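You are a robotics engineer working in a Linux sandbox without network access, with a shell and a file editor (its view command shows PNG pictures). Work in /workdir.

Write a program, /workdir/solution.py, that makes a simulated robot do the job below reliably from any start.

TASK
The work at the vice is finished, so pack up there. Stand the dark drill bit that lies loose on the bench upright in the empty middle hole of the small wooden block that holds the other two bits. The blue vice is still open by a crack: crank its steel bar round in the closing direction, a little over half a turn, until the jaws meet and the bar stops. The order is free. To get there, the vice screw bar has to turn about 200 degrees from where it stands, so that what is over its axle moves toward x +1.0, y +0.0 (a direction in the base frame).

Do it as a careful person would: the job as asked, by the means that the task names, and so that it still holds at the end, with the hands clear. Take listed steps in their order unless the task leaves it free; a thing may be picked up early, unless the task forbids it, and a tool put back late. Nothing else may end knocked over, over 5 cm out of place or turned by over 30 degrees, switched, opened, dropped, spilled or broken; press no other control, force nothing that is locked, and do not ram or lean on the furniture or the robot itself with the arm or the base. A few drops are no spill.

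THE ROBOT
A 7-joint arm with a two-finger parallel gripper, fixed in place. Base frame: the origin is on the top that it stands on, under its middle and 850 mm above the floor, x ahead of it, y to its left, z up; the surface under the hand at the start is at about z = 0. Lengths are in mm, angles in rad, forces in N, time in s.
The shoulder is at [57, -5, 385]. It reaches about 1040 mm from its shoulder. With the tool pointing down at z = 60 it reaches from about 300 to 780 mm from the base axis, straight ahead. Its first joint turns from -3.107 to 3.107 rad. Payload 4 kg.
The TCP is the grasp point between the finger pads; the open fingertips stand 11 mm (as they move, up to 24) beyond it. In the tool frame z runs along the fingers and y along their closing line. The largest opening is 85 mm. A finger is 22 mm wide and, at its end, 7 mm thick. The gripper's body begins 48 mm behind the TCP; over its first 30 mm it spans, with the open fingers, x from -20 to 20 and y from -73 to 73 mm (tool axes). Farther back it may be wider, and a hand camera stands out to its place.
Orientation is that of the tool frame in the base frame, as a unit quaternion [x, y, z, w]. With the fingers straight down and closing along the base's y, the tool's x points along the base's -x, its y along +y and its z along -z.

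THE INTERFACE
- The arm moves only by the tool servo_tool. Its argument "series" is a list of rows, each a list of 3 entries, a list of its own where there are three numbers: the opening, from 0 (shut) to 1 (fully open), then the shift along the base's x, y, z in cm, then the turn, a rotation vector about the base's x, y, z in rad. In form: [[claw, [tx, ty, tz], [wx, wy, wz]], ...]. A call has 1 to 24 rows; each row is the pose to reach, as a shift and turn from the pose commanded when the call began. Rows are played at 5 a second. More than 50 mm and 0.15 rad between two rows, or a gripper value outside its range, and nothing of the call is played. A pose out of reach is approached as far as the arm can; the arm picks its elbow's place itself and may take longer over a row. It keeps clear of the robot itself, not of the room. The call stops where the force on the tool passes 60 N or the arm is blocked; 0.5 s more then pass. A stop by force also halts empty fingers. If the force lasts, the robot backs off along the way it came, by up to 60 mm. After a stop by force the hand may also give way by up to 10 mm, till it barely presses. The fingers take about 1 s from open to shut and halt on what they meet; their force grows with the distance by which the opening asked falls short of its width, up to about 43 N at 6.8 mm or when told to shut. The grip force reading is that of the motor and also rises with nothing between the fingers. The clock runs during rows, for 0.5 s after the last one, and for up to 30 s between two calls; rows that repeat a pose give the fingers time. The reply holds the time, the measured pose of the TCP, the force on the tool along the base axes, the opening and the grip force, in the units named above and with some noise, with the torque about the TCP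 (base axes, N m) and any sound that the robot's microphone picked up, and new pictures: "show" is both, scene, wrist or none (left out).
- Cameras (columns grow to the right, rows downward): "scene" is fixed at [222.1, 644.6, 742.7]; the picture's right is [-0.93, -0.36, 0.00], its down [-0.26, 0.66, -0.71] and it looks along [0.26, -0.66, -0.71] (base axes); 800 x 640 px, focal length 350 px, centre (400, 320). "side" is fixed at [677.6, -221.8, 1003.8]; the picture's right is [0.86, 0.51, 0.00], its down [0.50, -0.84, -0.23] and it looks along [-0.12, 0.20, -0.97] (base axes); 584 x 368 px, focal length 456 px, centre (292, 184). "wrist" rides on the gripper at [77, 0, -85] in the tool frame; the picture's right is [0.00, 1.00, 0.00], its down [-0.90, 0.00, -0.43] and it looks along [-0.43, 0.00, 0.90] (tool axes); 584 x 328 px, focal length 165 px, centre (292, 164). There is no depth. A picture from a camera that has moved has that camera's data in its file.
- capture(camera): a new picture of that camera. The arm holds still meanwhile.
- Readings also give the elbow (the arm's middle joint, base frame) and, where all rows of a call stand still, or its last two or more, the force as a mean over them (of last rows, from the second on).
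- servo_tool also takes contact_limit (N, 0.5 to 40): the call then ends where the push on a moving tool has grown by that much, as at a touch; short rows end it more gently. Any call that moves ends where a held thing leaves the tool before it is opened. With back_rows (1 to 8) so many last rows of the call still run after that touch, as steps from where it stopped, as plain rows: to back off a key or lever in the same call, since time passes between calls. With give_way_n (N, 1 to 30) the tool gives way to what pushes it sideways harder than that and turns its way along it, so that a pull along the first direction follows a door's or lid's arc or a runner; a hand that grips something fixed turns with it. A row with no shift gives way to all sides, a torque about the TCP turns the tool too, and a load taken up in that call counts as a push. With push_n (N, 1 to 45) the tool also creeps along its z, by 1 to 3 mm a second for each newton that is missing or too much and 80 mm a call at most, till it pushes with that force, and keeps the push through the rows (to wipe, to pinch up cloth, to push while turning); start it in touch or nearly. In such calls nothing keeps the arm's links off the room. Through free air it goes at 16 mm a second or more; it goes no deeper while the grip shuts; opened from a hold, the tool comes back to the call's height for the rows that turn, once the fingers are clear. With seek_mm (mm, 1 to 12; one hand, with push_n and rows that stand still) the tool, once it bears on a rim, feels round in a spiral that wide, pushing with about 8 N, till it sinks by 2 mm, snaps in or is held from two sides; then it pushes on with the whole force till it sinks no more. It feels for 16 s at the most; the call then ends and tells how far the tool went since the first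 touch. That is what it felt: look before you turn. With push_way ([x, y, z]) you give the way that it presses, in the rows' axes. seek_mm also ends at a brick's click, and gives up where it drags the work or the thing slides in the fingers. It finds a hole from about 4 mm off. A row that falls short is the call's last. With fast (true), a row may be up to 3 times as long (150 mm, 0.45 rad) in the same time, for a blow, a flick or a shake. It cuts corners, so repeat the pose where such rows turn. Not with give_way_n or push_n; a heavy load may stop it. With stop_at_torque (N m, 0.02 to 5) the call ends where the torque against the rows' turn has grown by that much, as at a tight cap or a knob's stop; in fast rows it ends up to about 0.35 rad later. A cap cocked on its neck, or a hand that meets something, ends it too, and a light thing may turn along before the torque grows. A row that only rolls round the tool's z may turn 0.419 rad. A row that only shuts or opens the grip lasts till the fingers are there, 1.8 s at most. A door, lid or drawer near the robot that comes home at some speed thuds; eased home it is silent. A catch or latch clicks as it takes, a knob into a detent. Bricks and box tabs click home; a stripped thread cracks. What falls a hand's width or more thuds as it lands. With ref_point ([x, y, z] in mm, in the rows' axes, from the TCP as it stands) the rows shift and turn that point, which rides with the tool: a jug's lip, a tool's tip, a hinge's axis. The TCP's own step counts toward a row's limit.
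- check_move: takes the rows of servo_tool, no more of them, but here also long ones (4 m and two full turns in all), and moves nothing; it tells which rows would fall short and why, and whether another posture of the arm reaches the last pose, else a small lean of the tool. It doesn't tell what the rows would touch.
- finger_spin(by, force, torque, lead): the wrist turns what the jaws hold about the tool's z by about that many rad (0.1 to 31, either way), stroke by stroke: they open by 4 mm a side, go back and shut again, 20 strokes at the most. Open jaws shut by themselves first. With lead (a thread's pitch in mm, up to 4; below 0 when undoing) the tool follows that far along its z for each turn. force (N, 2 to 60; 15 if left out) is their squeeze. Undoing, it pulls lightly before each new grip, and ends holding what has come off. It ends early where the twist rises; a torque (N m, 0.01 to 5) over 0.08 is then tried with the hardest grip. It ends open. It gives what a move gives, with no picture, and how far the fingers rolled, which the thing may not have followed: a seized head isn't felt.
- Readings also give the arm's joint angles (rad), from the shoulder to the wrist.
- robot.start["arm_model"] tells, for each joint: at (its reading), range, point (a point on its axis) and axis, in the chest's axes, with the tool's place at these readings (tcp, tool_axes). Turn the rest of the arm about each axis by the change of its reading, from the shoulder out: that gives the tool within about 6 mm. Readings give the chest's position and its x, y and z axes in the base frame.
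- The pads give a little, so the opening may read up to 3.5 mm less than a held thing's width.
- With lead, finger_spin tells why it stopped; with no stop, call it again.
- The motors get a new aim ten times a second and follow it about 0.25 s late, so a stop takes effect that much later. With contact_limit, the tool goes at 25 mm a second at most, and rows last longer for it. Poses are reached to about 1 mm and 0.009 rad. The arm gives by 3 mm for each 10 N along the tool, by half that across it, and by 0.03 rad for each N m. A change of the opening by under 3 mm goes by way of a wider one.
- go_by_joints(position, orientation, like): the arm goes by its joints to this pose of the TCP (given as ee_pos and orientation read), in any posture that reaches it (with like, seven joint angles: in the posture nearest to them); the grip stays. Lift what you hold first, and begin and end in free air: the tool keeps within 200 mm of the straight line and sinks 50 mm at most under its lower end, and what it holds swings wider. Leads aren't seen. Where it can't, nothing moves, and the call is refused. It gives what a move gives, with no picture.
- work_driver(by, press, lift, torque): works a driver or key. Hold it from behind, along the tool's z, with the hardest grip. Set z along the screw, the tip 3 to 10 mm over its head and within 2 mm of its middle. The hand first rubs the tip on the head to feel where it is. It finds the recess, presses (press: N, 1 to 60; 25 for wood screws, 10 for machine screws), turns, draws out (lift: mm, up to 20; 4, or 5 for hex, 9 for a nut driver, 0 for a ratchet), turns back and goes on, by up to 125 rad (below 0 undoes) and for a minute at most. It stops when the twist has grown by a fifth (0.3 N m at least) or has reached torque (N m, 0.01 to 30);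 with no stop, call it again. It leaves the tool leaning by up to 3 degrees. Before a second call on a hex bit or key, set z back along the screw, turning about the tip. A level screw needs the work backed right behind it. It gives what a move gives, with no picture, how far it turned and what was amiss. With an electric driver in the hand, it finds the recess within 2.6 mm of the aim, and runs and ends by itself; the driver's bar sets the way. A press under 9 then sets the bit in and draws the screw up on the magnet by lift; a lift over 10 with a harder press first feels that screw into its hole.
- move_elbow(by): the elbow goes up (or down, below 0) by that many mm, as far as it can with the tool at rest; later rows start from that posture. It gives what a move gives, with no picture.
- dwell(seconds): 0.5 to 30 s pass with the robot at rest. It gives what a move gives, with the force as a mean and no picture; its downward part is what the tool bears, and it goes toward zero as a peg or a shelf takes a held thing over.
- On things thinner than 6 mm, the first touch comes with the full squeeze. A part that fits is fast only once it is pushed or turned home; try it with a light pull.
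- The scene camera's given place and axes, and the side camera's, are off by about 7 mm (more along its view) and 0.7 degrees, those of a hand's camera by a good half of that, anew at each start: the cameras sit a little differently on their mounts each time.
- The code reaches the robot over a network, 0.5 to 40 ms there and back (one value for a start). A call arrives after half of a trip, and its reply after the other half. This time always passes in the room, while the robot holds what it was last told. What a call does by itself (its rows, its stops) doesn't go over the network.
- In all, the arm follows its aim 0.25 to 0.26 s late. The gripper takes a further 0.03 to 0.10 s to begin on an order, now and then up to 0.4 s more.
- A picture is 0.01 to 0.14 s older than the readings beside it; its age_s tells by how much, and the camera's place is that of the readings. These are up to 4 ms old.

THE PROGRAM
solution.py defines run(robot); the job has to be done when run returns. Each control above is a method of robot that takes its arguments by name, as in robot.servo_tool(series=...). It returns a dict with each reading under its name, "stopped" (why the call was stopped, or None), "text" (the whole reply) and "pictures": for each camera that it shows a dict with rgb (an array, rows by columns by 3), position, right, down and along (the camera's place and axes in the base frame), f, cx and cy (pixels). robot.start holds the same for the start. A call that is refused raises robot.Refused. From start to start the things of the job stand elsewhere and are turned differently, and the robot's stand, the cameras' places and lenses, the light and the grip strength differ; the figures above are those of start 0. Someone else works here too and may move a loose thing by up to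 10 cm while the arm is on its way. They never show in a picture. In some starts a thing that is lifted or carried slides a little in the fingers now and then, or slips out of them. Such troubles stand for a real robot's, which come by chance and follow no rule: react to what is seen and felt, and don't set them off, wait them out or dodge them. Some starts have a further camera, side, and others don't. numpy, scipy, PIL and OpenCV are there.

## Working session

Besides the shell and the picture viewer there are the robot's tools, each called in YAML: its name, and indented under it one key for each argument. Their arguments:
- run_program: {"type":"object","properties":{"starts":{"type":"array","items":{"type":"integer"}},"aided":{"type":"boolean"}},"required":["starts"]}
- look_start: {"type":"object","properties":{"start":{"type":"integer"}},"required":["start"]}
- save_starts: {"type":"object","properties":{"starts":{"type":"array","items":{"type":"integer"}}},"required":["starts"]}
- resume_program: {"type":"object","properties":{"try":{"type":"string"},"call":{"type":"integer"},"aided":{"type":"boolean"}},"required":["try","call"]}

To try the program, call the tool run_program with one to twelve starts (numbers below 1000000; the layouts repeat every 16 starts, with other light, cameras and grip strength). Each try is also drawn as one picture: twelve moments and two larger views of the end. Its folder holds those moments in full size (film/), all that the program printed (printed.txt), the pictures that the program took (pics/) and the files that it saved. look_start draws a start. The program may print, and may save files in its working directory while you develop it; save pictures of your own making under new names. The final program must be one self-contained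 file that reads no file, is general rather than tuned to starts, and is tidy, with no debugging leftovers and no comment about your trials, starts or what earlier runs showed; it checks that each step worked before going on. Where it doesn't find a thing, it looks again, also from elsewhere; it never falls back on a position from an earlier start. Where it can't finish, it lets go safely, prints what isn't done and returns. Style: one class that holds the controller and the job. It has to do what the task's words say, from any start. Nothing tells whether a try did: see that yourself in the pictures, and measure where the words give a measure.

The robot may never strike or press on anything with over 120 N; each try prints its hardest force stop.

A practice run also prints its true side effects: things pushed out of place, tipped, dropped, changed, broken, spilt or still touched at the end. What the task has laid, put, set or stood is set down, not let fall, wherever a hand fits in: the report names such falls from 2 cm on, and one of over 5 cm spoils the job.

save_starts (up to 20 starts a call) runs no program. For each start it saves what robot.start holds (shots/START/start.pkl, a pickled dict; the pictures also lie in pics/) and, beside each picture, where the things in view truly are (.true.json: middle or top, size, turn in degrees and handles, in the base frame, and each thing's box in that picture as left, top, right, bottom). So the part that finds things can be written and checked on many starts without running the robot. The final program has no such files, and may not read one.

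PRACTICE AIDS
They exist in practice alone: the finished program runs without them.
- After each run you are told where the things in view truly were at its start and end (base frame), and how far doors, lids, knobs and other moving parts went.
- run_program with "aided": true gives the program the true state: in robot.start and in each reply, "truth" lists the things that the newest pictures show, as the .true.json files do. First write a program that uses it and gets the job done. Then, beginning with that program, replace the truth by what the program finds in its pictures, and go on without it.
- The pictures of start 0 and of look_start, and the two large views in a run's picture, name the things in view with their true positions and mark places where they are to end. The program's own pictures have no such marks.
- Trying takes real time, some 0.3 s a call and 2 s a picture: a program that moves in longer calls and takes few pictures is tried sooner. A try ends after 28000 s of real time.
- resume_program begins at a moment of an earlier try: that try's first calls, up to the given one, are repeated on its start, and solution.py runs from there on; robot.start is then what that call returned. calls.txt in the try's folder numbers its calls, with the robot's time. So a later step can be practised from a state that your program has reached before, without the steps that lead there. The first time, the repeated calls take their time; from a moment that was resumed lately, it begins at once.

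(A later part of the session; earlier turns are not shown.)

```bash
cd /workdir && cat p1_head.py p2a.py
```

```text
"""Pack up at the vice: stand the loose drill bit in its block and crank the vice shut.

Lengths are in mm and angles in degrees. The hand's closing line is always level, so its
attitude is a heading (the way its camera faces) and a tilt (of the fingers toward the heading).
"""
from contextlib import suppress
from types import SimpleNamespace

import cv2
import numpy as np
from scipy import linalg, ndimage, optimize
from scipy.spatial.transform import Rotation

UP = np.array([0.0, 0.0, 1.0])

# The stretch of bench that is searched (middle and half sizes), and camera poses that cover it.
BENCH = (np.array([620.0, -220.0, 0.0]), 380.0, 460.0)
SURVEYS = np.array([
    [(540, -480, 340, 90, -8), (540, -330, 340, 90, -8), (540, -180, 340, 90, -8), (540, -30, 340, 90, -8),
     (600, 130, 340, 90, -8), (700, 170, 330, 170, -25), (680, -20, 330, 180, -15), (700, -200, 320, 220, -8),
     (620, -380, 320, 230, -15)],
    [(450, -380, 310, 270, -8), (460, -220, 310, 270, -8), (480, -50, 310, 270, -8), (520, 120, 310, 270, -8),
     (720, 90, 300, 190, -25), (740, -90, 300, 180, -20), (700, -260, 300, 160, -20), (620, -420, 300, 130, -20),
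     (600, -240, 300, 90, -8)]], float)
SAFE_HEIGHT, CARRY_HEIGHT = 200.0, 58.0

# The arm: its shoulder, and how far from that the wrist gets with some ease.
SHOULDER, WRIST_REACH = np.array([60.0, 0.0, 385.0]), 710.0

# The hand, in the tool frame: wrist, camera, fingertips, and where the pads hold the bit and the bar's ball.
TCP = np.zeros(3)
WRIST = np.array([0.0, 0.0, -310.0])
CAMERA = np.array([77.0, 0.0, -85.0])
TIPS = np.array([0.0, 0.0, 24.0])
PADS = np.array([0.0, 0.0, 11.0])
BALL = np.array([0.0, 0.0, 6.0])
FULL_GAP, BIT_GAP, BALL_GAP = 85.0, 16.0, 36.0

# The things of the job.
BIT_LENGTH, BIT_RADIUS, SHANK_LENGTH, FLUTE_PITCH = 94.0, 3.0, 30.0, 19.0
BLOCK = (120.0, 40.0, 30.0)
HOLE_WIDTH, HOLE_DEPTH, HOLE_PITCH, STANDING_TOP = 7.0, 22.0, 42.0, 115.0
OFFCUT = (200.0, 90.0, 35.0)
BAR_ARM, BALL_WIDTH = 76.0, 12.0
VICE = (190.0, 260.0, 130.0)
CLOSING_WAY = np.array([1.0, 0.0, 0.0])
CLOSING_TURN = 200.0

# Past this angle over the hub the hand that holds a ball would meet the vice's jaw.
LAST_ANGLE = 52.0

# The bit is laid over the offcut's edge so that the tilted hand can take it by the tip.
OVERHANG, TIP_HOLD, TAKING_TILT = 36.0, 14.0, -50.0

# The hole's play is less than the arm's, so the bit is tried at these offsets from it.
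PROBES = [(0.0, 0.0), (0.0, 0.0), (0.8, 0.0), (-0.8, 0.0), (0.0, 0.8), (0.0, -0.8)]

# How many seconds each part of the job is kept at.
VICE_PATIENCE, BIT_PATIENCE = 400.0, 1800.0


# ---------------------------------------------------------------- geometry

def unit(v):
    return v / np.maximum(np.linalg.norm(v, axis=-1, keepdims=True), 1e-9)


def wrap(angle):
    return (angle + 180.0) % 360.0 - 180.0


def direction(bearing, pitch=0.0):
    b, p = np.radians(np.broadcast_arrays(bearing, pitch))
    return np.stack([np.cos(b) * np.cos(p), np.sin(b) * np.cos(p), np.sin(p)], -1)


def bearing_of(v):
    return float(np.degrees(np.arctan2(v[1], v[0])))


def pitch_of(v):
    return float(np.degrees(np.arctan2(v[2], np.hypot(v[0], v[1]))))


def at_height(point, z):
    return np.array([point[0], point[1], z], float)


def attitude(heading, tilt):
    """The tool's axes, as columns, for a heading and a tilt."""
    y, z = direction(heading + 90.0), direction(heading, tilt - 90.0)
    return np.column_stack([np.cross(y, z), y, z])


def make_pose(position, heading, tilt=0.0):
    """Position, heading and tilt; of the headings a turn apart, the one in the wrist's range."""
    azimuth = bearing_of(position)
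    return np.r_[position, azimuth + (heading - azimuth) % 360.0, tilt]


def tcp_pose(pose, point):
    """The TCP's pose when a point that rides with the tool has the given one."""
    return np.r_[pose[:3] - attitude(*pose[3:]) @ point, pose[3:]]


def path(corners, point=TCP, step=45.0):
    """Closely spaced poses of the TCP that take a point of the tool straight from pose to pose."""
    poses = []
    for start, goal in zip(corners, corners[1:]):
        turn = np.linalg.norm(goal[3:] - start[3:])
        way = np.linalg.norm(goal[:3] - start[:3])
        count = int(max(way / step, (way + np.radians(turn) * np.linalg.norm(point)) / 45.0, turn / 7.0)) + 1
        poses += [tcp_pose(pose, point) for pose in np.linspace(start, goal, count + 1)[1:]]
    return np.array(poses)


def aim(camera, target, heading):
    """The pose of the camera that has the target well clear of the fingers."""
    way = target - camera
    return make_pose(camera, heading, np.degrees(np.arctan2(way @ direction(heading), -way[2])) - 8.0)


def overreach(pose, point):
    """How much too far from the shoulder the wrist is when a point of the tool has this pose."""
    return np.linalg.norm(tcp_pose(pose, point - WRIST)[:3] - SHOULDER) - WRIST_REACH


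def raised(pose, by):
    return pose + [0.0, 0.0, by, 0.0, 0.0]


def hand_points(gap):
    """Points of the outside of the fingers, the gripper's body and the camera, in the tool frame."""
    slices = [(0, 11, gap / 2 + 7, 24), (0, 11, gap / 2 + 10, -5), (0, 18, gap / 2 + 30, -30), (0, 20, 65, -60),
              (0, 45, 45, -110), (80, 18, 45, -75)]
    return np.array([(middle + i * x, j * y, z) for middle, x, y, z in slices
                     for i in (-1, 0, 1) for j in (-1, -0.5, 0, 0.5, 1)])


def swept(poses, points):
    """Where points that ride with the tool are at poses of the TCP."""
    return np.array([pose[:3] + points @ attitude(*pose[3:]).T for pose in poses])


def within(points, middle, bearing, size):
    """Which points are over or under a level rectangle."""
    along, across = (np.abs((points - middle) @ direction(bearing + turn)) for turn in (0.0, 90.0))
    return (along < size[0] / 2.0) & (across < size[1] / 2.0)


def level_grid(centre, half_x, half_y, step, bearing=0.0):
    """Points of a level rectangle, as rows along its own y and columns along its own x."""
    xs, ys = (np.arange(-round(h / step), round(h / step) + 1) * step for h in (half_x, half_y))
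    return centre + xs[None, :, None] * direction(bearing) + ys[:, None, None] * direction(bearing + 90.0)


# ---------------------------------------------------------------- pictures

WARM, GREY, YELLOW, HUE, RED, BUSY, COVER, CLEAR = range(8)


def make_view(picture, gap, mount):
    """A wrist picture with its camera and its tones; CLEAR is 1 where the fingers don't hide the room."""
    rgb = picture["rgb"].astype(np.float32)
    shut = np.array([(0, 174), (16, 174), (24, 212), (66, 218), (250, 328)])
    wide = np.array([(0, 268), (46, 268), (52, 184), (82, 184), (112, 222), (175, 228), (268, 328)])
    if gap > 0.8 * FULL_GAP:
        half = wide
    else:
        half = shut + np.array([0, 0.8, 0.9, 1.2, 0.4])[:, None] * [gap, 0]
    outline = np.vstack([half, half[::-1] * [-1, 1]]) + [picture["cx"], 0]
    clear = np.ones(rgb.shape[:2], np.float32)
    cv2.fillPoly(clear, [outline.astype(np.int32)], 0)
    red, green, blue = rgb.transpose(2, 0, 1)
    tones = [np.log(np.maximum(tone, 0.0) + 10.0) for tone in (red - blue, rgb.mean(2), green - 0.7 * blue)]
    tones.append((red - green) / (np.abs(red - blue) + 8.0))
    tones.append(np.log((blur(red, 0.5) + 5.0) / (blur(green, 0.5) + 5.0)))
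    slopes = np.gradient(np.log(blur(rgb, 0.6) + 15.0), axis=(0, 1))
    tones.append(np.tanh(np.sqrt(np.square(slopes).sum(0).mean(2)) / 0.08))
    axes = np.column_stack([picture[k] for k in ("right", "down", "along")])
    view = SimpleNamespace(
        rgb=rgb, tones=np.dstack(tones + [np.zeros_like(clear), clear]),
        f=picture["f"], centre=np.array([picture["cx"], picture["cy"]]) - 0.5,
        given_pos=np.array(picture["position"], float), given_axes=Rotation.from_matrix(axes).as_matrix())
    remount(view, mount)
    return view


def remount(view, mount):
    """Apply the camera's offset on its mount: a shift, and a turn in hundredths of a radian."""
    view.pos = view.given_pos + view.given_axes @ mount[:3]
    view.axes = view.given_axes @ Rotation.from_rotvec(mount[3:] / 100.0).as_matrix()


def project(view, points):
    c = (points - view.pos) @ view.axes
    return c[..., :2] / np.maximum(c[..., 2:], 1e-3) * view.f + view.centre


def cover(view, boxes):
    """Note in a view the heights of the boxes' tops, which hide what is lower."""
    heights = np.zeros(view.rgb.shape[:2], np.float32)
    for box in boxes:
        corners = np.array([(1, 1), (1, -1), (-1, -1), (-1, 1)]) * box.size[:2] / 2.0
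        pixels = project(view, box.top + corners @ direction(box.bearing + np.array([0.0, 90.0])))
        if np.abs(pixels).max() < 5000.0:
            cv2.fillPoly(heights, [pixels.round().astype(np.int32)], box.size[2])
    view.tones[..., COVER] = heights


def on_level(view, pixels, z):
    d = (pixels - view.centre) / view.f
    d = np.concatenate([d, np.ones_like(d[..., :1])], -1) @ view.axes.T
    return view.pos + d * (z - view.pos[2]) / d[..., 2:]


def sample(view, points, image=None):
    """The picture's values at points of the room; zero outside the picture."""
    uv = np.clip(project(view, points), -9, 9999).astype(np.float32).reshape(len(points), -1, 2)
    values = cv2.remap(view.tones if image is None else image, uv, None, cv2.INTER_LINEAR)
    return values.reshape(points.shape[:-1] + values.shape[2:])


def seen(values):
    return values[..., CLEAR] > 0.99


def steepness(view, points):
    return np.maximum(unit(view.pos - points)[..., 2], 0.0)


def pixel_size(view, points):
    return np.linalg.norm(points - view.pos, axis=-1, keepdims=True) / view.f


def blur(image, sigma):
    return cv2.GaussianBlur(image, (0, 0), sigma)


def peak_offset(before, top, after):
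    return 0.5 * (before - after) / min(before - 2.0 * top + after, -1e-9)


def calibrate(views, bench):
    """The camera's offset on its mount, from the grain of the bench as the views share it."""
    def matches(step, reach, half=12):
        grid = level_grid(*bench, step)
        grains, usable, pairs = [], [], []
        edge = half + reach
        for view in views:
            values = sample(view, grid)
            grains.append(blur(values[..., GREY], 1.0) - blur(values[..., GREY], 4.0))
            near = seen(values) & (np.linalg.norm(grid - view.pos, axis=2) < 1.5 * view.pos[2])
            usable.append(ndimage.minimum_filter(near, 2 * edge + 5, mode="constant"))
        for i, first in enumerate(views):
            plain = ndimage.maximum_filter(np.abs(grains[i]), 2 * half + 5) < 0.35
            for j, second in enumerate(views[:i]):
                found = []
                for r, c in np.argwhere((usable[i] & usable[j] & plain)[::14, ::14]) * 14:
                    fit = cv2.matchTemplate(grains[j][r - edge:r + edge + 1, c - edge:c + edge + 1],
                                            grains[i][r - half:r + half + 1, c - half:c + half + 1],
                                            cv2.TM_CCOEFF_NORMED)
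                    _, top, _, (x, y) = cv2.minMaxLoc(fit)
                    if top > 0.7 and 0 < min(x, y) and max(x, y) < 2 * reach:
                        shift = [x - reach + peak_offset(*fit[y, x - 1:x + 2]),
                                 y - reach + peak_offset(*fit[y - 1:y + 2, x]), 0.0]
                        found.append((grid[r, c], grid[r, c] + step * np.array(shift)))
                if found:
                    found = np.array(found)
                    pairs.append((first, project(first, found[:, 0]), second, project(second, found[:, 1])))
        return pairs

    def misfit(mount, pairs, scale):
        for view in views:
            remount(view, mount)
        gaps = [(on_level(a, u, 0.0) - on_level(b, w, 0.0))[:, :2].ravel() / scale for a, u, b, w in pairs]
        return np.concatenate([np.sign(g) * np.sqrt(np.log1p(g * g)) for g in gaps] + [mount / [4, 4, 6, 1, 1, 1]])

    mount = np.zeros(6)
    for step, reach, scale in ((2.0, 9, 2.0), (1.5, 3, 0.4)):
        mount = optimize.least_squares(misfit, mount, args=(matches(step, reach), scale)).x
        misfit(mount, [], scale)
    return mount


def height_map(views, bench, step=4.0):
    """For each cell of the bench, the height at which the views agree best and don't see bare bench."""
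    grid = level_grid(*bench, step)
    levels = np.arange(0.0, 170.0, 6.0)
    middle = np.array([sample(view, level_grid(bench[0], 250.0, 250.0, 10.0)) for view in views])
    usual = np.median(middle[seen(middle)], 0)
    images = []
    for view in views:
        light = np.log(blur(view.rgb, 0.8) + 15.0)
        bare = (np.abs(view.tones - usual)[..., [GREY, HUE]] < [0.4, 0.12]).all(2)
        images.append(np.dstack([2.0 * (light[..., 1] - blur(light[..., 1], 4.0)), 0.5 * light[..., 1],
                                 light[..., 0] - light[..., 2], bare, view.tones[..., CLEAR]]))
    costs = []
    for z in levels:
        values = np.array([sample(view, grid + z * UP, image) for view, image in zip(views, images)])
        weight = (values[..., 4] > 0.99) * np.array([steepness(view, grid + z * UP) for view in views]) ** 4 + 1e-6
        total, cost = np.full(grid.shape[:2], 0.02), np.full(grid.shape[:2], 0.02 * 0.4)
        for i in range(len(views)):
            for j in range(i):
                both = weight[i] * weight[j]
                total += both
                cost += both * np.minimum(np.abs(values[i, ..., :3] - values[j, ..., :3]).sum(-1), 0.4)
        through = (weight * values[..., 3]).sum(0) / weight.sum(0)
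        costs.append(blur(cost / total + min(z / 600.0, 0.2) * through, 1.3) + 2e-4 * z)
    heights = ndimage.grey_opening(ndimage.median_filter(levels[np.argmin(costs, 0)], 3), size=4)
    return SimpleNamespace(origin=grid[0, 0, :2], step=step, heights=heights)


def height_under(terrain, points):
    cells = (points[..., :2] - terrain.origin) / terrain.step
    return ndimage.map_coordinates(terrain.heights, [cells[..., 1], cells[..., 0]], order=0)
```

```bash
cd /workdir && cat p2b.py p3a.py
```

```text
# ---------------------------------------------------------------- finding things

def climb(score, start, spread, rounds=14, count=60):
    """Improve a guess by trying ever smaller changes of it; gives the best guess and its score."""
    random = np.random.default_rng(0)
    best = np.array(start, float)
    for k in range(rounds):
        guesses = best + random.normal(size=(count, len(best))) * spread * 0.78 ** k * random.random((count, 1))
        guesses[0] = best
        scores = score(guesses)
        best = guesses[scores.argmax()]
    return best, float(scores.max())


def turned_peaks(flat, centre, step, turn, score, count):
    """The best places and bearings for a pattern, which score() seeks along the rows of a level picture."""
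    middle = len(flat) // 2
    peaks = []
    for bearing in np.arange(0.0, 180.0, turn):
        turning = cv2.getRotationMatrix2D((middle, middle), bearing, 1.0)
        scores = score(cv2.warpAffine(flat, turning, flat.shape[:2], borderMode=cv2.BORDER_REPLICATE))
        for r, c in np.argwhere((scores > 0.1) & (scores == cv2.dilate(scores, np.ones((7, 31))))):
            place = centre + step * ((c - middle) * direction(bearing) + (r - middle) * direction(bearing + 90.0))
            if np.hypot(r - middle, c - middle) < middle - 10:
                peaks.append((scores[r, c], place, bearing))
    best = []
    for _, place, bearing in sorted(peaks, key=lambda peak: -peak[0]):
        if all(np.linalg.norm(place - other) > 20.0 for other, _ in best):
            best.append((place, bearing))
            if len(best) == count:
                break
    return best


def outline_fit(views, size, guesses):
    """How well the outline of a wooden box fits at each guess (x, y, bearing)."""
    centres = np.c_[guesses[:, :2], np.zeros(len(guesses))]
    total, weights = np.zeros((4, len(guesses))), np.full((4, len(guesses)), 0.05)
    for view in views:
        for side in range(4):
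            outward, along = direction(guesses[:, 2] + 90.0 * side), direction(guesses[:, 2] + 90.0 * side + 90.0)
            middle = centres + outward * size[side % 2] / 2.0
            facing = ((view.pos - middle) * outward).sum(1) > 0.0
            middle[:, 2] = np.where(facing, 0.0, size[2])
            across = unit(np.cross(along, view.pos - middle)) * pixel_size(view, middle)
            points = middle[:, None] + along[:, None] * np.linspace(-0.42, 0.42, 14)[:, None] * size[1 - side % 2]
            values = sample(view, points[:, :, None] + across[:, None, None] * np.c_[[-2.0, -0.7, 0.7, 2.0]])
            yellow = np.exp(values[..., YELLOW])
            edge = (yellow @ [1.0, 1.0, -1.0, -1.0]) / yellow.sum(-1)
            weight = seen(values).all(-1) * (steepness(view, middle) ** 2 * np.where(facing, 0.3, 1.0))[:, None]
            total[side] += (weight * edge).mean(1)
            weights[side] += weight.mean(1)
    sides = total / weights
    return (2.0 * sides.mean(0) + sides.min(0)) / 3.0


def fit_box(views, size, centre, bearing, spread=4.0):
    best, score = climb(lambda guesses: outline_fit(views, size, guesses), [*centre[:2], bearing], spread)
    return SimpleNamespace(top=at_height(best, size[2]), bearing=best[2], size=size, score=score)


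def find_box(views, size, centre, reach, step=2.5):
    """The wooden box of this size: its top is yellow from every side, and the bench round it isn't."""
    grid = level_grid(at_height(centre, size[2]), reach, reach, step)
    values = np.array([sample(view, grid) for view in views])
    usable = seen(values) & np.array([steepness(view, grid) > 0.7 for view in views])
    flat = np.where(usable, values[..., YELLOW], 9.0).min(0)
    flat[~usable.any(0)] = np.median(flat[usable.any(0)])
    length, width = (round(s / step / 2.0) for s in size[:2])

    def score(turned):
        strips = ((cv2.blur(turned, (2 * length - 3, 3)), width, 0), (cv2.blur(turned, (3, 2 * width - 3)), length, 1))
        sides = [np.roll(strip, way * (half - 2), axis) - np.roll(strip, way * (half + 2), axis)
                 for strip, half, axis in strips for way in (1, -1)]
        return (np.mean(sides, 0) + np.min(sides, 0)) / 2.0

    boxes = [fit_box(views, size, *peak) for peak in turned_peaks(flat, centre, step, 5.0, score, 3)]
    return max((box for box in boxes if box.score > 0.17), key=lambda box: box.score, default=None)


def dark_steel(cuts):
    """How much cuts across a line look like dark steel: colder or far darker than two sides of one hue."""
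    core = (cuts[1] + cuts[2] + cuts[3]) / 3.0
    dip = 0.7 * np.minimum(cuts[0], cuts[4]) + 0.15 * (cuts[0] + cuts[4]) - core
    cold, dark = 22.0 * dip[..., RED] + 8.0 * dip[..., WARM] - 0.85, 2.0 * dip[..., GREY] - 1.2
    bright = np.maximum(core[..., GREY] - 4.45, 0.0)
    unlike = np.maximum(np.abs(cuts[0] - cuts[4])[..., HUE] - 0.12, 0.0)
    return np.tanh(np.maximum(cold, dark).clip(-0.2)) * np.exp(-3.0 * bright - 40.0 * unlike)


def bright_steel(cuts):
    """How much cuts across a line look like bright steel: full of edges, on a calm ground that isn't blue."""
    blue = np.minimum(cuts[0], cuts[4])[..., HUE] < -0.2
    return (cuts[1:4, ..., BUSY].mean(0) - (cuts[0] + cuts[4])[..., BUSY] / 2.0) * np.where(blue, 0.3, 1.0)


# Kinds of rod: length, the half of it that a hub hides, where cuts across it are read, and how it may lie.
BIT = SimpleNamespace(length=BIT_LENGTH, hub=1.5, step=1.8, across=np.array([-3, -1, 0, 1, 3]), looks=dark_steel,
                      levels=np.arange(3.0, 70.0, 5.0), slopes=np.arange(-48.0, 49.0, 6.0))
BAR = SimpleNamespace(length=2.0 * BAR_ARM + 18.0, hub=17.0, step=1.6, across=np.array([-5, -3, 0, 3, 5]),
                      looks=bright_steel, levels=np.arange(20.0, 81.0, 5.0), slopes=np.arange(-64.0, 65.0, 4.0))


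def cuts_across(view, guesses, along, across):
    """The tones across (first axis) and along (third) rods given as x, y, z, bearing and pitch (second)."""
    axes = direction(guesses[:, 3], guesses[:, 4])
    points = guesses[:, None, :3] + axes[:, None] * along[:, None]
    sideways = unit(np.cross(axes, guesses[:, :3] - view.pos))[:, None]
    return np.array([sample(view, points + sideways * offset) for offset in across])


def rod_looks(views, kind, guesses, along):
    """How much the views together show this kind of rod, at places along each guess."""
    heights = guesses[:, 2:3] + np.sin(np.radians(guesses[:, 4:])) * along
    total, weights = 0.0, 0.5
    for view in views:
        cuts = cuts_across(view, guesses, along, kind.step * kind.across)
        weight = seen(cuts).all(0) * (cuts[2, ..., COVER] < heights + 12.0) * steepness(view, guesses[:, None, :3]) ** 2
        total, weights = total + weight * kind.looks(cuts), weights + weight
    return total / weights


def fit_rod(views, kind, guess, spread):
    half = kind.length / 2.0
    beyond = half + np.array([2.5, 6.0, 9.0, 12.0])
    bare = np.linspace(kind.hub, half - 1.5, 15)
    along = np.r_[beyond, -beyond, bare, -bare]

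    def score(guesses):
        looks = rod_looks(views, kind, guesses, along)
        return looks[:, 8:].mean(1) - 0.6 * np.maximum(looks[:, :4].mean(1), looks[:, 4:8].mean(1)).clip(0.0)

    for scale in (spread, spread / 2.0):
        ahead, aside = direction(guess[3], guess[4]), direction(guess[3] + 90.0)
        slid = guess + np.outer(np.arange(-30.0, 31.0, 1.5), np.r_[ahead, 0.0, 0.0])
        start = slid[score(slid).argmax()]
        ways = scale * linalg.block_diag([ahead, aside, 2.0 * np.cross(ahead, aside)], 1.5, 3.0)
        change, best = climb(lambda changes: score(start + changes @ ways), np.zeros(5), 1.0, rounds=10)
        guess = start + change @ ways
    return SimpleNamespace(centre=guess[:3], axis=direction(guess[3], guess[4]), guess=guess, score=best)


def rods_in_sight(view, place, bearing, levels, slopes):
    """Guesses at these levels and at various slopes, each of which a view would show as this level line."""
    ray, level = place - view.pos, direction(bearing)
    middles = view.pos + np.outer((levels - view.pos[2]) / ray[2], ray)
    rising = unit(np.cross(np.cross(level, ray), level))
    axes = direction(slopes)[:, :2] @ [level, rising]
    return np.array([[*middle, bearing_of(axis), pitch_of(axis)] for axis in axes for middle in middles])


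def find_rods(views, kind, centre, reach, count=4):
    """Rods near a place, best first: lines of single views, lifted to where the other views see them too."""
    def score(turned):
        cuts = np.array([np.roll(turned, k, 0) for k in kind.across])
        return cv2.blur(kind.looks(cuts) * seen(cuts).all(0), (round(0.75 * kind.length / kind.step), 1))

    rough = []
    for view in views:
        middle, span = (centre, reach) if reach < view.pos[2] else (at_height(view.pos, centre[2]), view.pos[2])
        flat = sample(view, level_grid(middle, span, span, kind.step))
        for place, bearing in turned_peaks(flat, middle, kind.step, 7.5, score, 6):
            if np.linalg.norm(place - centre) < reach:
                guesses = rods_in_sight(view, place, bearing, kind.levels, kind.slopes)
                scores = rod_looks(views, kind, guesses, np.linspace(-0.4, 0.4, 9) * kind.length).mean(1)
                rough.append((scores.max(), guesses[scores.argmax()]))
    rods = []
    for _, guess in sorted(rough, key=lambda entry: -entry[0]):
        if len(rods) < count and all(np.linalg.norm(guess[:3] - rod.centre) > 0.3 * kind.length for rod in rods):
            rods.append(fit_rod(views, kind, guess, 3.0))
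    return sorted(rods, key=lambda rod: -rod.score)


def tip_first(views, bit):
    """The bit with its axis from the plain shank to the tip: the way round that its wavy flutes fit best."""
    along = np.arange(-43.0, 43.1, 0.5)
    wave = direction(360.0 * along / FLUTE_PITCH)[:, :2]
    fluted = [way * along > SHANK_LENGTH - BIT_LENGTH / 2.0 for way in (1, -1)]
    fits = np.zeros(2)
    for view in views:
        cuts = cuts_across(view, bit.guess[None], along, np.arange(-6.0, 6.1, 1.0))[:, 0]
        if seen(cuts).all():
            grey = cuts[..., GREY]
            backdrop = np.column_stack([np.ones(len(along)), grey[0], grey[-1], *fluted])
            for k, part in enumerate(fluted):
                ripples = np.linalg.qr(np.c_[backdrop, part[:, None] * wave])[0][:, -2:]
                fits[k] += np.square(grey[3:-3] @ ripples).sum()
    return SimpleNamespace(centre=bit.centre, axis=bit.axis if fits[0] > fits[1] else -bit.axis, score=bit.score)


def rested(bit):
    """The bit with a small slope taken as none, and no lower than the bench."""
    axis = bit.axis if abs(pitch_of(bit.axis)) > 12.0 else unit(at_height(bit.axis, 0.0))
    lowest = BIT_RADIUS + abs(axis[2]) * BIT_LENGTH / 2.0
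    return SimpleNamespace(centre=at_height(bit.centre, max(bit.centre[2], lowest)), axis=axis, score=bit.score)


def find_blue(views, step=6.0):
    """The middle of the biggest blue thing that stands on the bench."""
    grid = level_grid(at_height(BENCH[0], 60.0), *BENCH[1:], step)
    votes, looks = 0.0, 0.0
    for view in views:
        usable = seen(sample(view, grid)) & (steepness(view, grid) > 0.6)
        red, _, blue = sample(view, grid, view.rgb).transpose(2, 0, 1)
        votes, looks = votes + usable * (blue > 1.3 * red + 8.0), looks + usable
    labels, count = ndimage.label(ndimage.binary_opening((votes >= 2) & (votes > 0.7 * looks), iterations=2))
    if not count:
        return None
    return grid[labels == np.bincount(labels[labels > 0]).argmax()].mean(0)


def refit_bar(views, vice):
    """The bar's hub, which travels with the screw, and its angle from the closing way upward."""
    axle = direction(vice.bearing + 90.0)
    bare = np.linspace(BAR.hub + 5.0, BAR_ARM, 12)

    def score(changes):
        guesses = np.c_[vice.hub + changes[:, :1] * axle, np.full(len(changes), vice.bearing), changes[:, 1]]
        return rod_looks(views, BAR, guesses, np.r_[bare, -bare]).mean(1)

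    changes = np.mgrid[-6.0:6.1:1.0, 0.0:180.0:2.0].reshape(2, -1).T
    (shift, angle), _ = climb(score, changes[score(changes).argmax()], np.array([1.0, 2.0]), rounds=6)
    return vice.hub + shift * axle, angle


def standing_looks(views, foot, low, high):
    """How much the views show an upright bit over this place, between two heights."""
    guess = np.array([[foot[0], foot[1], 0.0, 0.0, 90.0]])
    shifts = np.array([[x, y, 0.0, 0.0, 0.0] for x in (-1.5, 0.0, 1.5) for y in (-1.5, 0.0, 1.5)])
    return rod_looks(views, BIT, guess + shifts, np.linspace(low, high, 16)).mean(1).max()


def hole_filled(view, block):
    """Whether a dark stripe leaves the middle hole across the block's top, the way an upright bit would."""
    away = unit(at_height(block.top - view.pos, 0.0))
    stripe = block.top + np.outer(np.linspace(7.0, 15.0, 7), away)
    across = np.outer([-7.0, -2.0, -1.0, 0.0, 1.0, 2.0, 7.0], np.cross(UP, away))
    cuts = sample(view, stripe[:, None] + across)[..., GREY]
    return np.median(cuts[:, [0, -1]].max(1) - cuts[:, 1:-1].min(1)) > 0.55


def overhang(bit, box):
    """How far the bit's tip stands out over an edge of the box that it lies square on."""
    for side in range(4):
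        outward = direction(box.bearing + 90.0 * side)
        if bit.axis @ outward > 0.95 and abs(bit.centre[2] - box.top[2] - BIT_RADIUS) < 5.0:
            return (bit.centre - box.top) @ outward - box.size[side % 2] / 2.0 + BIT_LENGTH / 2.0
    return 0.0


def edge_contrast(view, points, outward):
    """How much brighter it is just outside an outline than just inside."""
    ray = unit(points - view.pos)
    pixel = unit(outward - ray * (outward * ray).sum(-1, keepdims=True)) * pixel_size(view, points)
    outside, inside = (np.exp(sample(view, points + way * 0.8 * pixel)[..., GREY]) for way in (1, -1))
    return outside - inside


def fit_foot(view, foot, grip):
    """Where the held bit stands on a bright level surface, by the outline of its lower end."""
    toward = unit(at_height(view.pos - foot, 0.0))
    rim = direction(bearing_of(toward) + np.r_[np.full(5, -90.0), np.linspace(-60.0, 60.0, 10), np.full(5, 90.0)])
    rises = np.r_[np.linspace(2.0, 12.0, 5), np.zeros(10), np.linspace(2.0, 12.0, 5)]

    def score(guesses):
        feet = np.c_[guesses, np.full(len(guesses), foot[2])]
        points = feet[:, None] + BIT_RADIUS * rim + unit(grip - feet)[:, None] * rises[:, None]
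        contrast = edge_contrast(view, points, rim)
        parts = np.array([contrast[:, part].mean(1) for part in (slice(0, 5), slice(5, 15), slice(15, 20))])
        return parts.mean(0) + parts.min(0)

    guesses = level_grid(foot, 10.0, 4.0, 0.5, bearing_of(toward)).reshape(-1, 3)[:, :2]
    return at_height(climb(score, guesses[score(guesses).argmax()], 0.5, rounds=6)[0], foot[2])


def fit_hole(view, block):
    """The middle of the square mouth of the block's middle hole, and how dark that is against the wood."""
    outward = np.repeat(direction(block.bearing + 90.0 * np.arange(4)), 5, 0)
    rim = HOLE_WIDTH / 2.0 * outward + np.cross(UP, outward) * np.tile(np.linspace(-2.0, 2.0, 5), 4)[:, None]

    def score(guesses):
        points = np.c_[guesses, np.full(len(guesses), BLOCK[2])][:, None] + rim
        sides = edge_contrast(view, points, outward).reshape(-1, 4, 5).mean(2)
        return sides.mean(1) + sides.min(1)

    guesses = level_grid(block.top, 5.0, 5.0, 0.5).reshape(-1, 3)[:, :2]
    best, contrast = climb(score, guesses[score(guesses).argmax()], 0.5, rounds=6)
    wood = np.exp(np.median(sample(view, level_grid(block.top, 15.0, 15.0, 3.0, block.bearing))[..., GREY]))
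    return at_height(best, BLOCK[2]), contrast / max(wood, 10.0)

# ---------------------------------------------------------------- the robot and its job

class Setback(Exception):
    """A step didn't work as it should."""


class PackUp:
    def __init__(self, robot):
        self.robot = robot
        self.state = robot.start
        self.opening = 1.0
        self.heading = 180.0    # as last asked for, with its whole turns
        self.mount = None
        self.views = self.terrain = self.block = self.offcut = self.vice = None
        self.random = np.random.default_rng(0)
        self.expected = None    # where the loose bit should be
        self.proof = 0.55       # how well a rod has to match it; less after a search in vain
        self.misses = []        # places where a pinch came up empty
        self.foot = None        # the shank's end in the tool frame, while the bit is held by its tip
        self.trail = []         # poses that the foot has passed since the bit was taken by its tip

    # ------------------------------------------------------------ readings

    @property
    def pos(self):
        return np.array(self.state["ee_pos"], float)

    @property
    def axes(self):
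        return Rotation.from_quat(self.state["orientation"]).as_matrix()

    @property
    def gap(self):
        return self.state["finger_gap"]

    def pose_of(self, point=TCP):
        """The measured pose of a point that rides with the tool."""
        heading = bearing_of(self.axes[:, 1]) - 90.0
        tilt = np.degrees(np.arctan2(self.axes[:, 2] @ direction(heading), -self.axes[2, 2]))
        return np.r_[self.pos + self.axes @ point, self.heading + wrap(heading - self.heading), tilt]

    def holds_bit(self):
        return self.opening == 0.0 and 3.5 < self.gap < 8.5

    def check_hold(self):
        if not self.holds_bit():
            self.lose_track()
            raise Setback("the bit isn't in the fingers")

    def lose_track(self):
        """Note that the bit has left the hand, somewhere about here."""
        self.expected, self.foot = SimpleNamespace(centre=at_height(self.pos, 10.0), axis=None), None

    # ------------------------------------------------------------ motion

    def rows(self, poses):
        """Rows for these poses, led by a few more if the first is too far from where the tool is."""
        turns = [Rotation.from_matrix(attitude(*pose[3:]) @ self.axes.T).as_rotvec() for pose in poses]
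        steps = np.c_[(poses[:, :3] - self.pos) / 10.0, turns]
        lead = int(max(np.linalg.norm(steps[0, :3]) / 4.8, np.linalg.norm(steps[0, 3:]) / 0.14))
        steps = np.r_[np.linspace(0.0, steps[0], min(lead, 24 - len(poses)) + 2)[1:-1], steps]
        return [[self.opening, step[:3].tolist(), step[3:].tolist()] for step in steps]

    def follow(self, poses, **options):
        """Take the TCP through closely spaced poses, and tell whether it got to the last."""
        for part in np.array_split(poses, -(-len(poses) // 16)):
            self.state, self.heading = self.robot.servo_tool(series=self.rows(part), **options), part[-1, 3]
            if not self.state["stopped"] and np.linalg.norm(self.pos - part[-1, :3]) > 4.0:
                self.hold_still(2)
            if self.state["stopped"] or np.linalg.norm(self.pos - part[-1, :3]) > 10.0:
                return False
        return True

    def move(self, *goals, point=TCP, step=45.0, **options):
        """Take a point of the tool straight from goal to goal."""
        return self.follow(path([self.pose_of(point), *goals], point, step), **options)

    def touch(self, goal, point, limit=3.0, step=3.0):
        """Feel toward a goal, and tell whether something was met before it."""
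        return not self.move(goal, point=point, step=step, contact_limit=limit)

    def settle(self, goal, point):
        for _ in range(3):
            if np.linalg.norm((goal - self.pose_of(point))[:3]) > 0.8:
                self.move(goal, point=point)

    def reaches(self, *goals, point=TCP):
        poses = path([self.pose_of(point), *goals], point)
        some = poses[np.unique(np.linspace(0, len(poses) - 1, 24).astype(int))]
        return "would fall short" not in self.robot.check_move(series=self.rows(some))["text"]

    def hold_still(self, rows, **options):
        self.state = self.robot.servo_tool(series=[[self.opening, [0, 0, 0], [0, 0, 0]]] * rows, **options)

    def set_gap(self, gap):
        self.opening = gap / FULL_GAP
        self.hold_still(2)

    def rise(self, z):
        if self.pos[2] < z - 3.0:
            self.move(raised(self.pose_of(), z - self.pos[2]))

    def unwind(self, pose):
        """Go by the joints to a pose high over the bench, into a posture with room to all sides."""
        self.rise(SAFE_HEIGHT + 60.0)
        azimuth = bearing_of(pose)
        like = np.r_[np.radians(azimuth), 0.8, 0.0, 1.3, 0.0, 1.1, np.radians(pose[3] - azimuth - 180.0)]
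        self.state = self.robot.go_by_joints(
            position=pose[:3].tolist(), orientation=Rotation.from_matrix(attitude(*pose[3:])).as_quat().tolist(),
            like=like.tolist())
        self.heading = pose[3]

    def travel(self, goal):
        """Take the empty hand to a pose over everything on the way, and tell whether it got there."""
        def route():
            here = self.pose_of()
            z = max(here[2], goal[2])
            z += max(self.overlap([raised(here, z - here[2]), raised(goal, z - goal[2])]) + 25.0, 0.0)
            return [raised(here, z - here[2]), raised(goal, z - goal[2]), goal]

        if self.state["joint angles"][5] < 0.1 or not self.reaches(*route()):
            self.unwind(make_pose(at_height(unit(goal[:2]) * 550.0, SAFE_HEIGHT + 60.0), bearing_of(goal) + 180.0))
        return self.reaches(*route()) and self.move(*route())

    # ------------------------------------------------------------ room to move

    def ground(self, points):
        """The height of what stands under these points."""
        heights = height_under(self.terrain, points)
        for box in (self.offcut, self.block):
            if box is not None:
                heights = np.where(within(points, box.top, box.bearing, box.size), box.top[2], heights)
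        if self.block is not None:
            for way in (1, -1):
                stand = self.block.top + way * HOLE_PITCH * direction(self.block.bearing)
                heights = np.where(np.linalg.norm((points - stand)[..., :2], axis=-1) < 16.0, STANDING_TOP, heights)
        if self.vice is not None:
            middle = self.vice.hub - self.vice.side * (25.0 + VICE[1] / 2.0) * direction(self.vice.bearing + 90.0)
            heights = np.maximum(heights, VICE[2] * within(points, middle, self.vice.bearing, VICE))
        return heights

    def overlap(self, corners, load=(), point=TCP):
        """How far the hand and its load would reach into things, along straight moves of a point of the tool."""
        poses = path([corners[0], *corners], point, 10.0)
        points = swept(poses, np.array([*hand_points(self.gap), *load]))
        return (self.ground(points) - points[..., 2]).max()

    # ------------------------------------------------------------ looking

    def look(self):
        self.hold_still(1, show="wrist")
        return make_view(self.state["pictures"]["wrist"], self.gap, np.zeros(6) if self.mount is None else self.mount)

    def look_at(self, target, heading, offsets):
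        """Views of a target from about these places (ahead, to the left, up), never twice quite the same."""
        views = []
        for ahead, left, up in offsets + self.random.uniform(-8.0, 8.0, np.shape(offsets)):
            camera = target + ahead * direction(heading) + left * direction(heading + 90.0) + up * UP
            while overreach(aim(camera, target, heading), CAMERA) > -15.0:
                camera = camera + 15.0 * unit(at_height(SHOULDER - camera, 0.0))
            lift = self.overlap([aim(camera, target, heading)], point=CAMERA) + 25.0
            if self.travel(tcp_pose(aim(camera + max(lift, 0.0) * UP, target, heading), CAMERA)):
                views.append(self.look())
        if len(views) < 2:
            raise Setback("a place can't be looked at")
        return views

    def survey(self, camera_poses):
        """Look over the whole bench; note its heights, the bit block and the offcut."""
        self.rise(SAFE_HEIGHT)
        self.set_gap(FULL_GAP)
        self.unwind(tcp_pose(camera_poses[0], CAMERA))
        self.views = []
        for pose in camera_poses:
            self.move(pose, point=CAMERA)
            self.views.append(self.look())
        if self.mount is None:
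            self.mount = calibrate(self.views, BENCH)
        self.terrain = height_map(self.views, BENCH)
        self.offcut = find_box(self.views, OFFCUT, BENCH[0], BENCH[2]) or self.offcut
        self.note_block(self.views, BENCH[0], BENCH[2])

    def note_block(self, views, centre, reach):
        """Find the bit block, with its bearing toward the taller of its two bits."""
        block = find_box(views, BLOCK, centre, reach)
        if block is not None:
            ends = [block.top + way * HOLE_PITCH * direction(block.bearing) for way in (1, -1)]
            block.bearing += 180.0 * np.argmax([standing_looks(views, end, 95.0, 110.0) for end in ends])
            self.block = block
        return block is not None

    def sight(self, search):
        """The result of a search, with the bench surveyed anew as long as it gives none."""
        for camera_poses in SURVEYS[::-1]:
            found = search()
            if found is not None:
                return found
            self.survey(camera_poses)
        return search()
```

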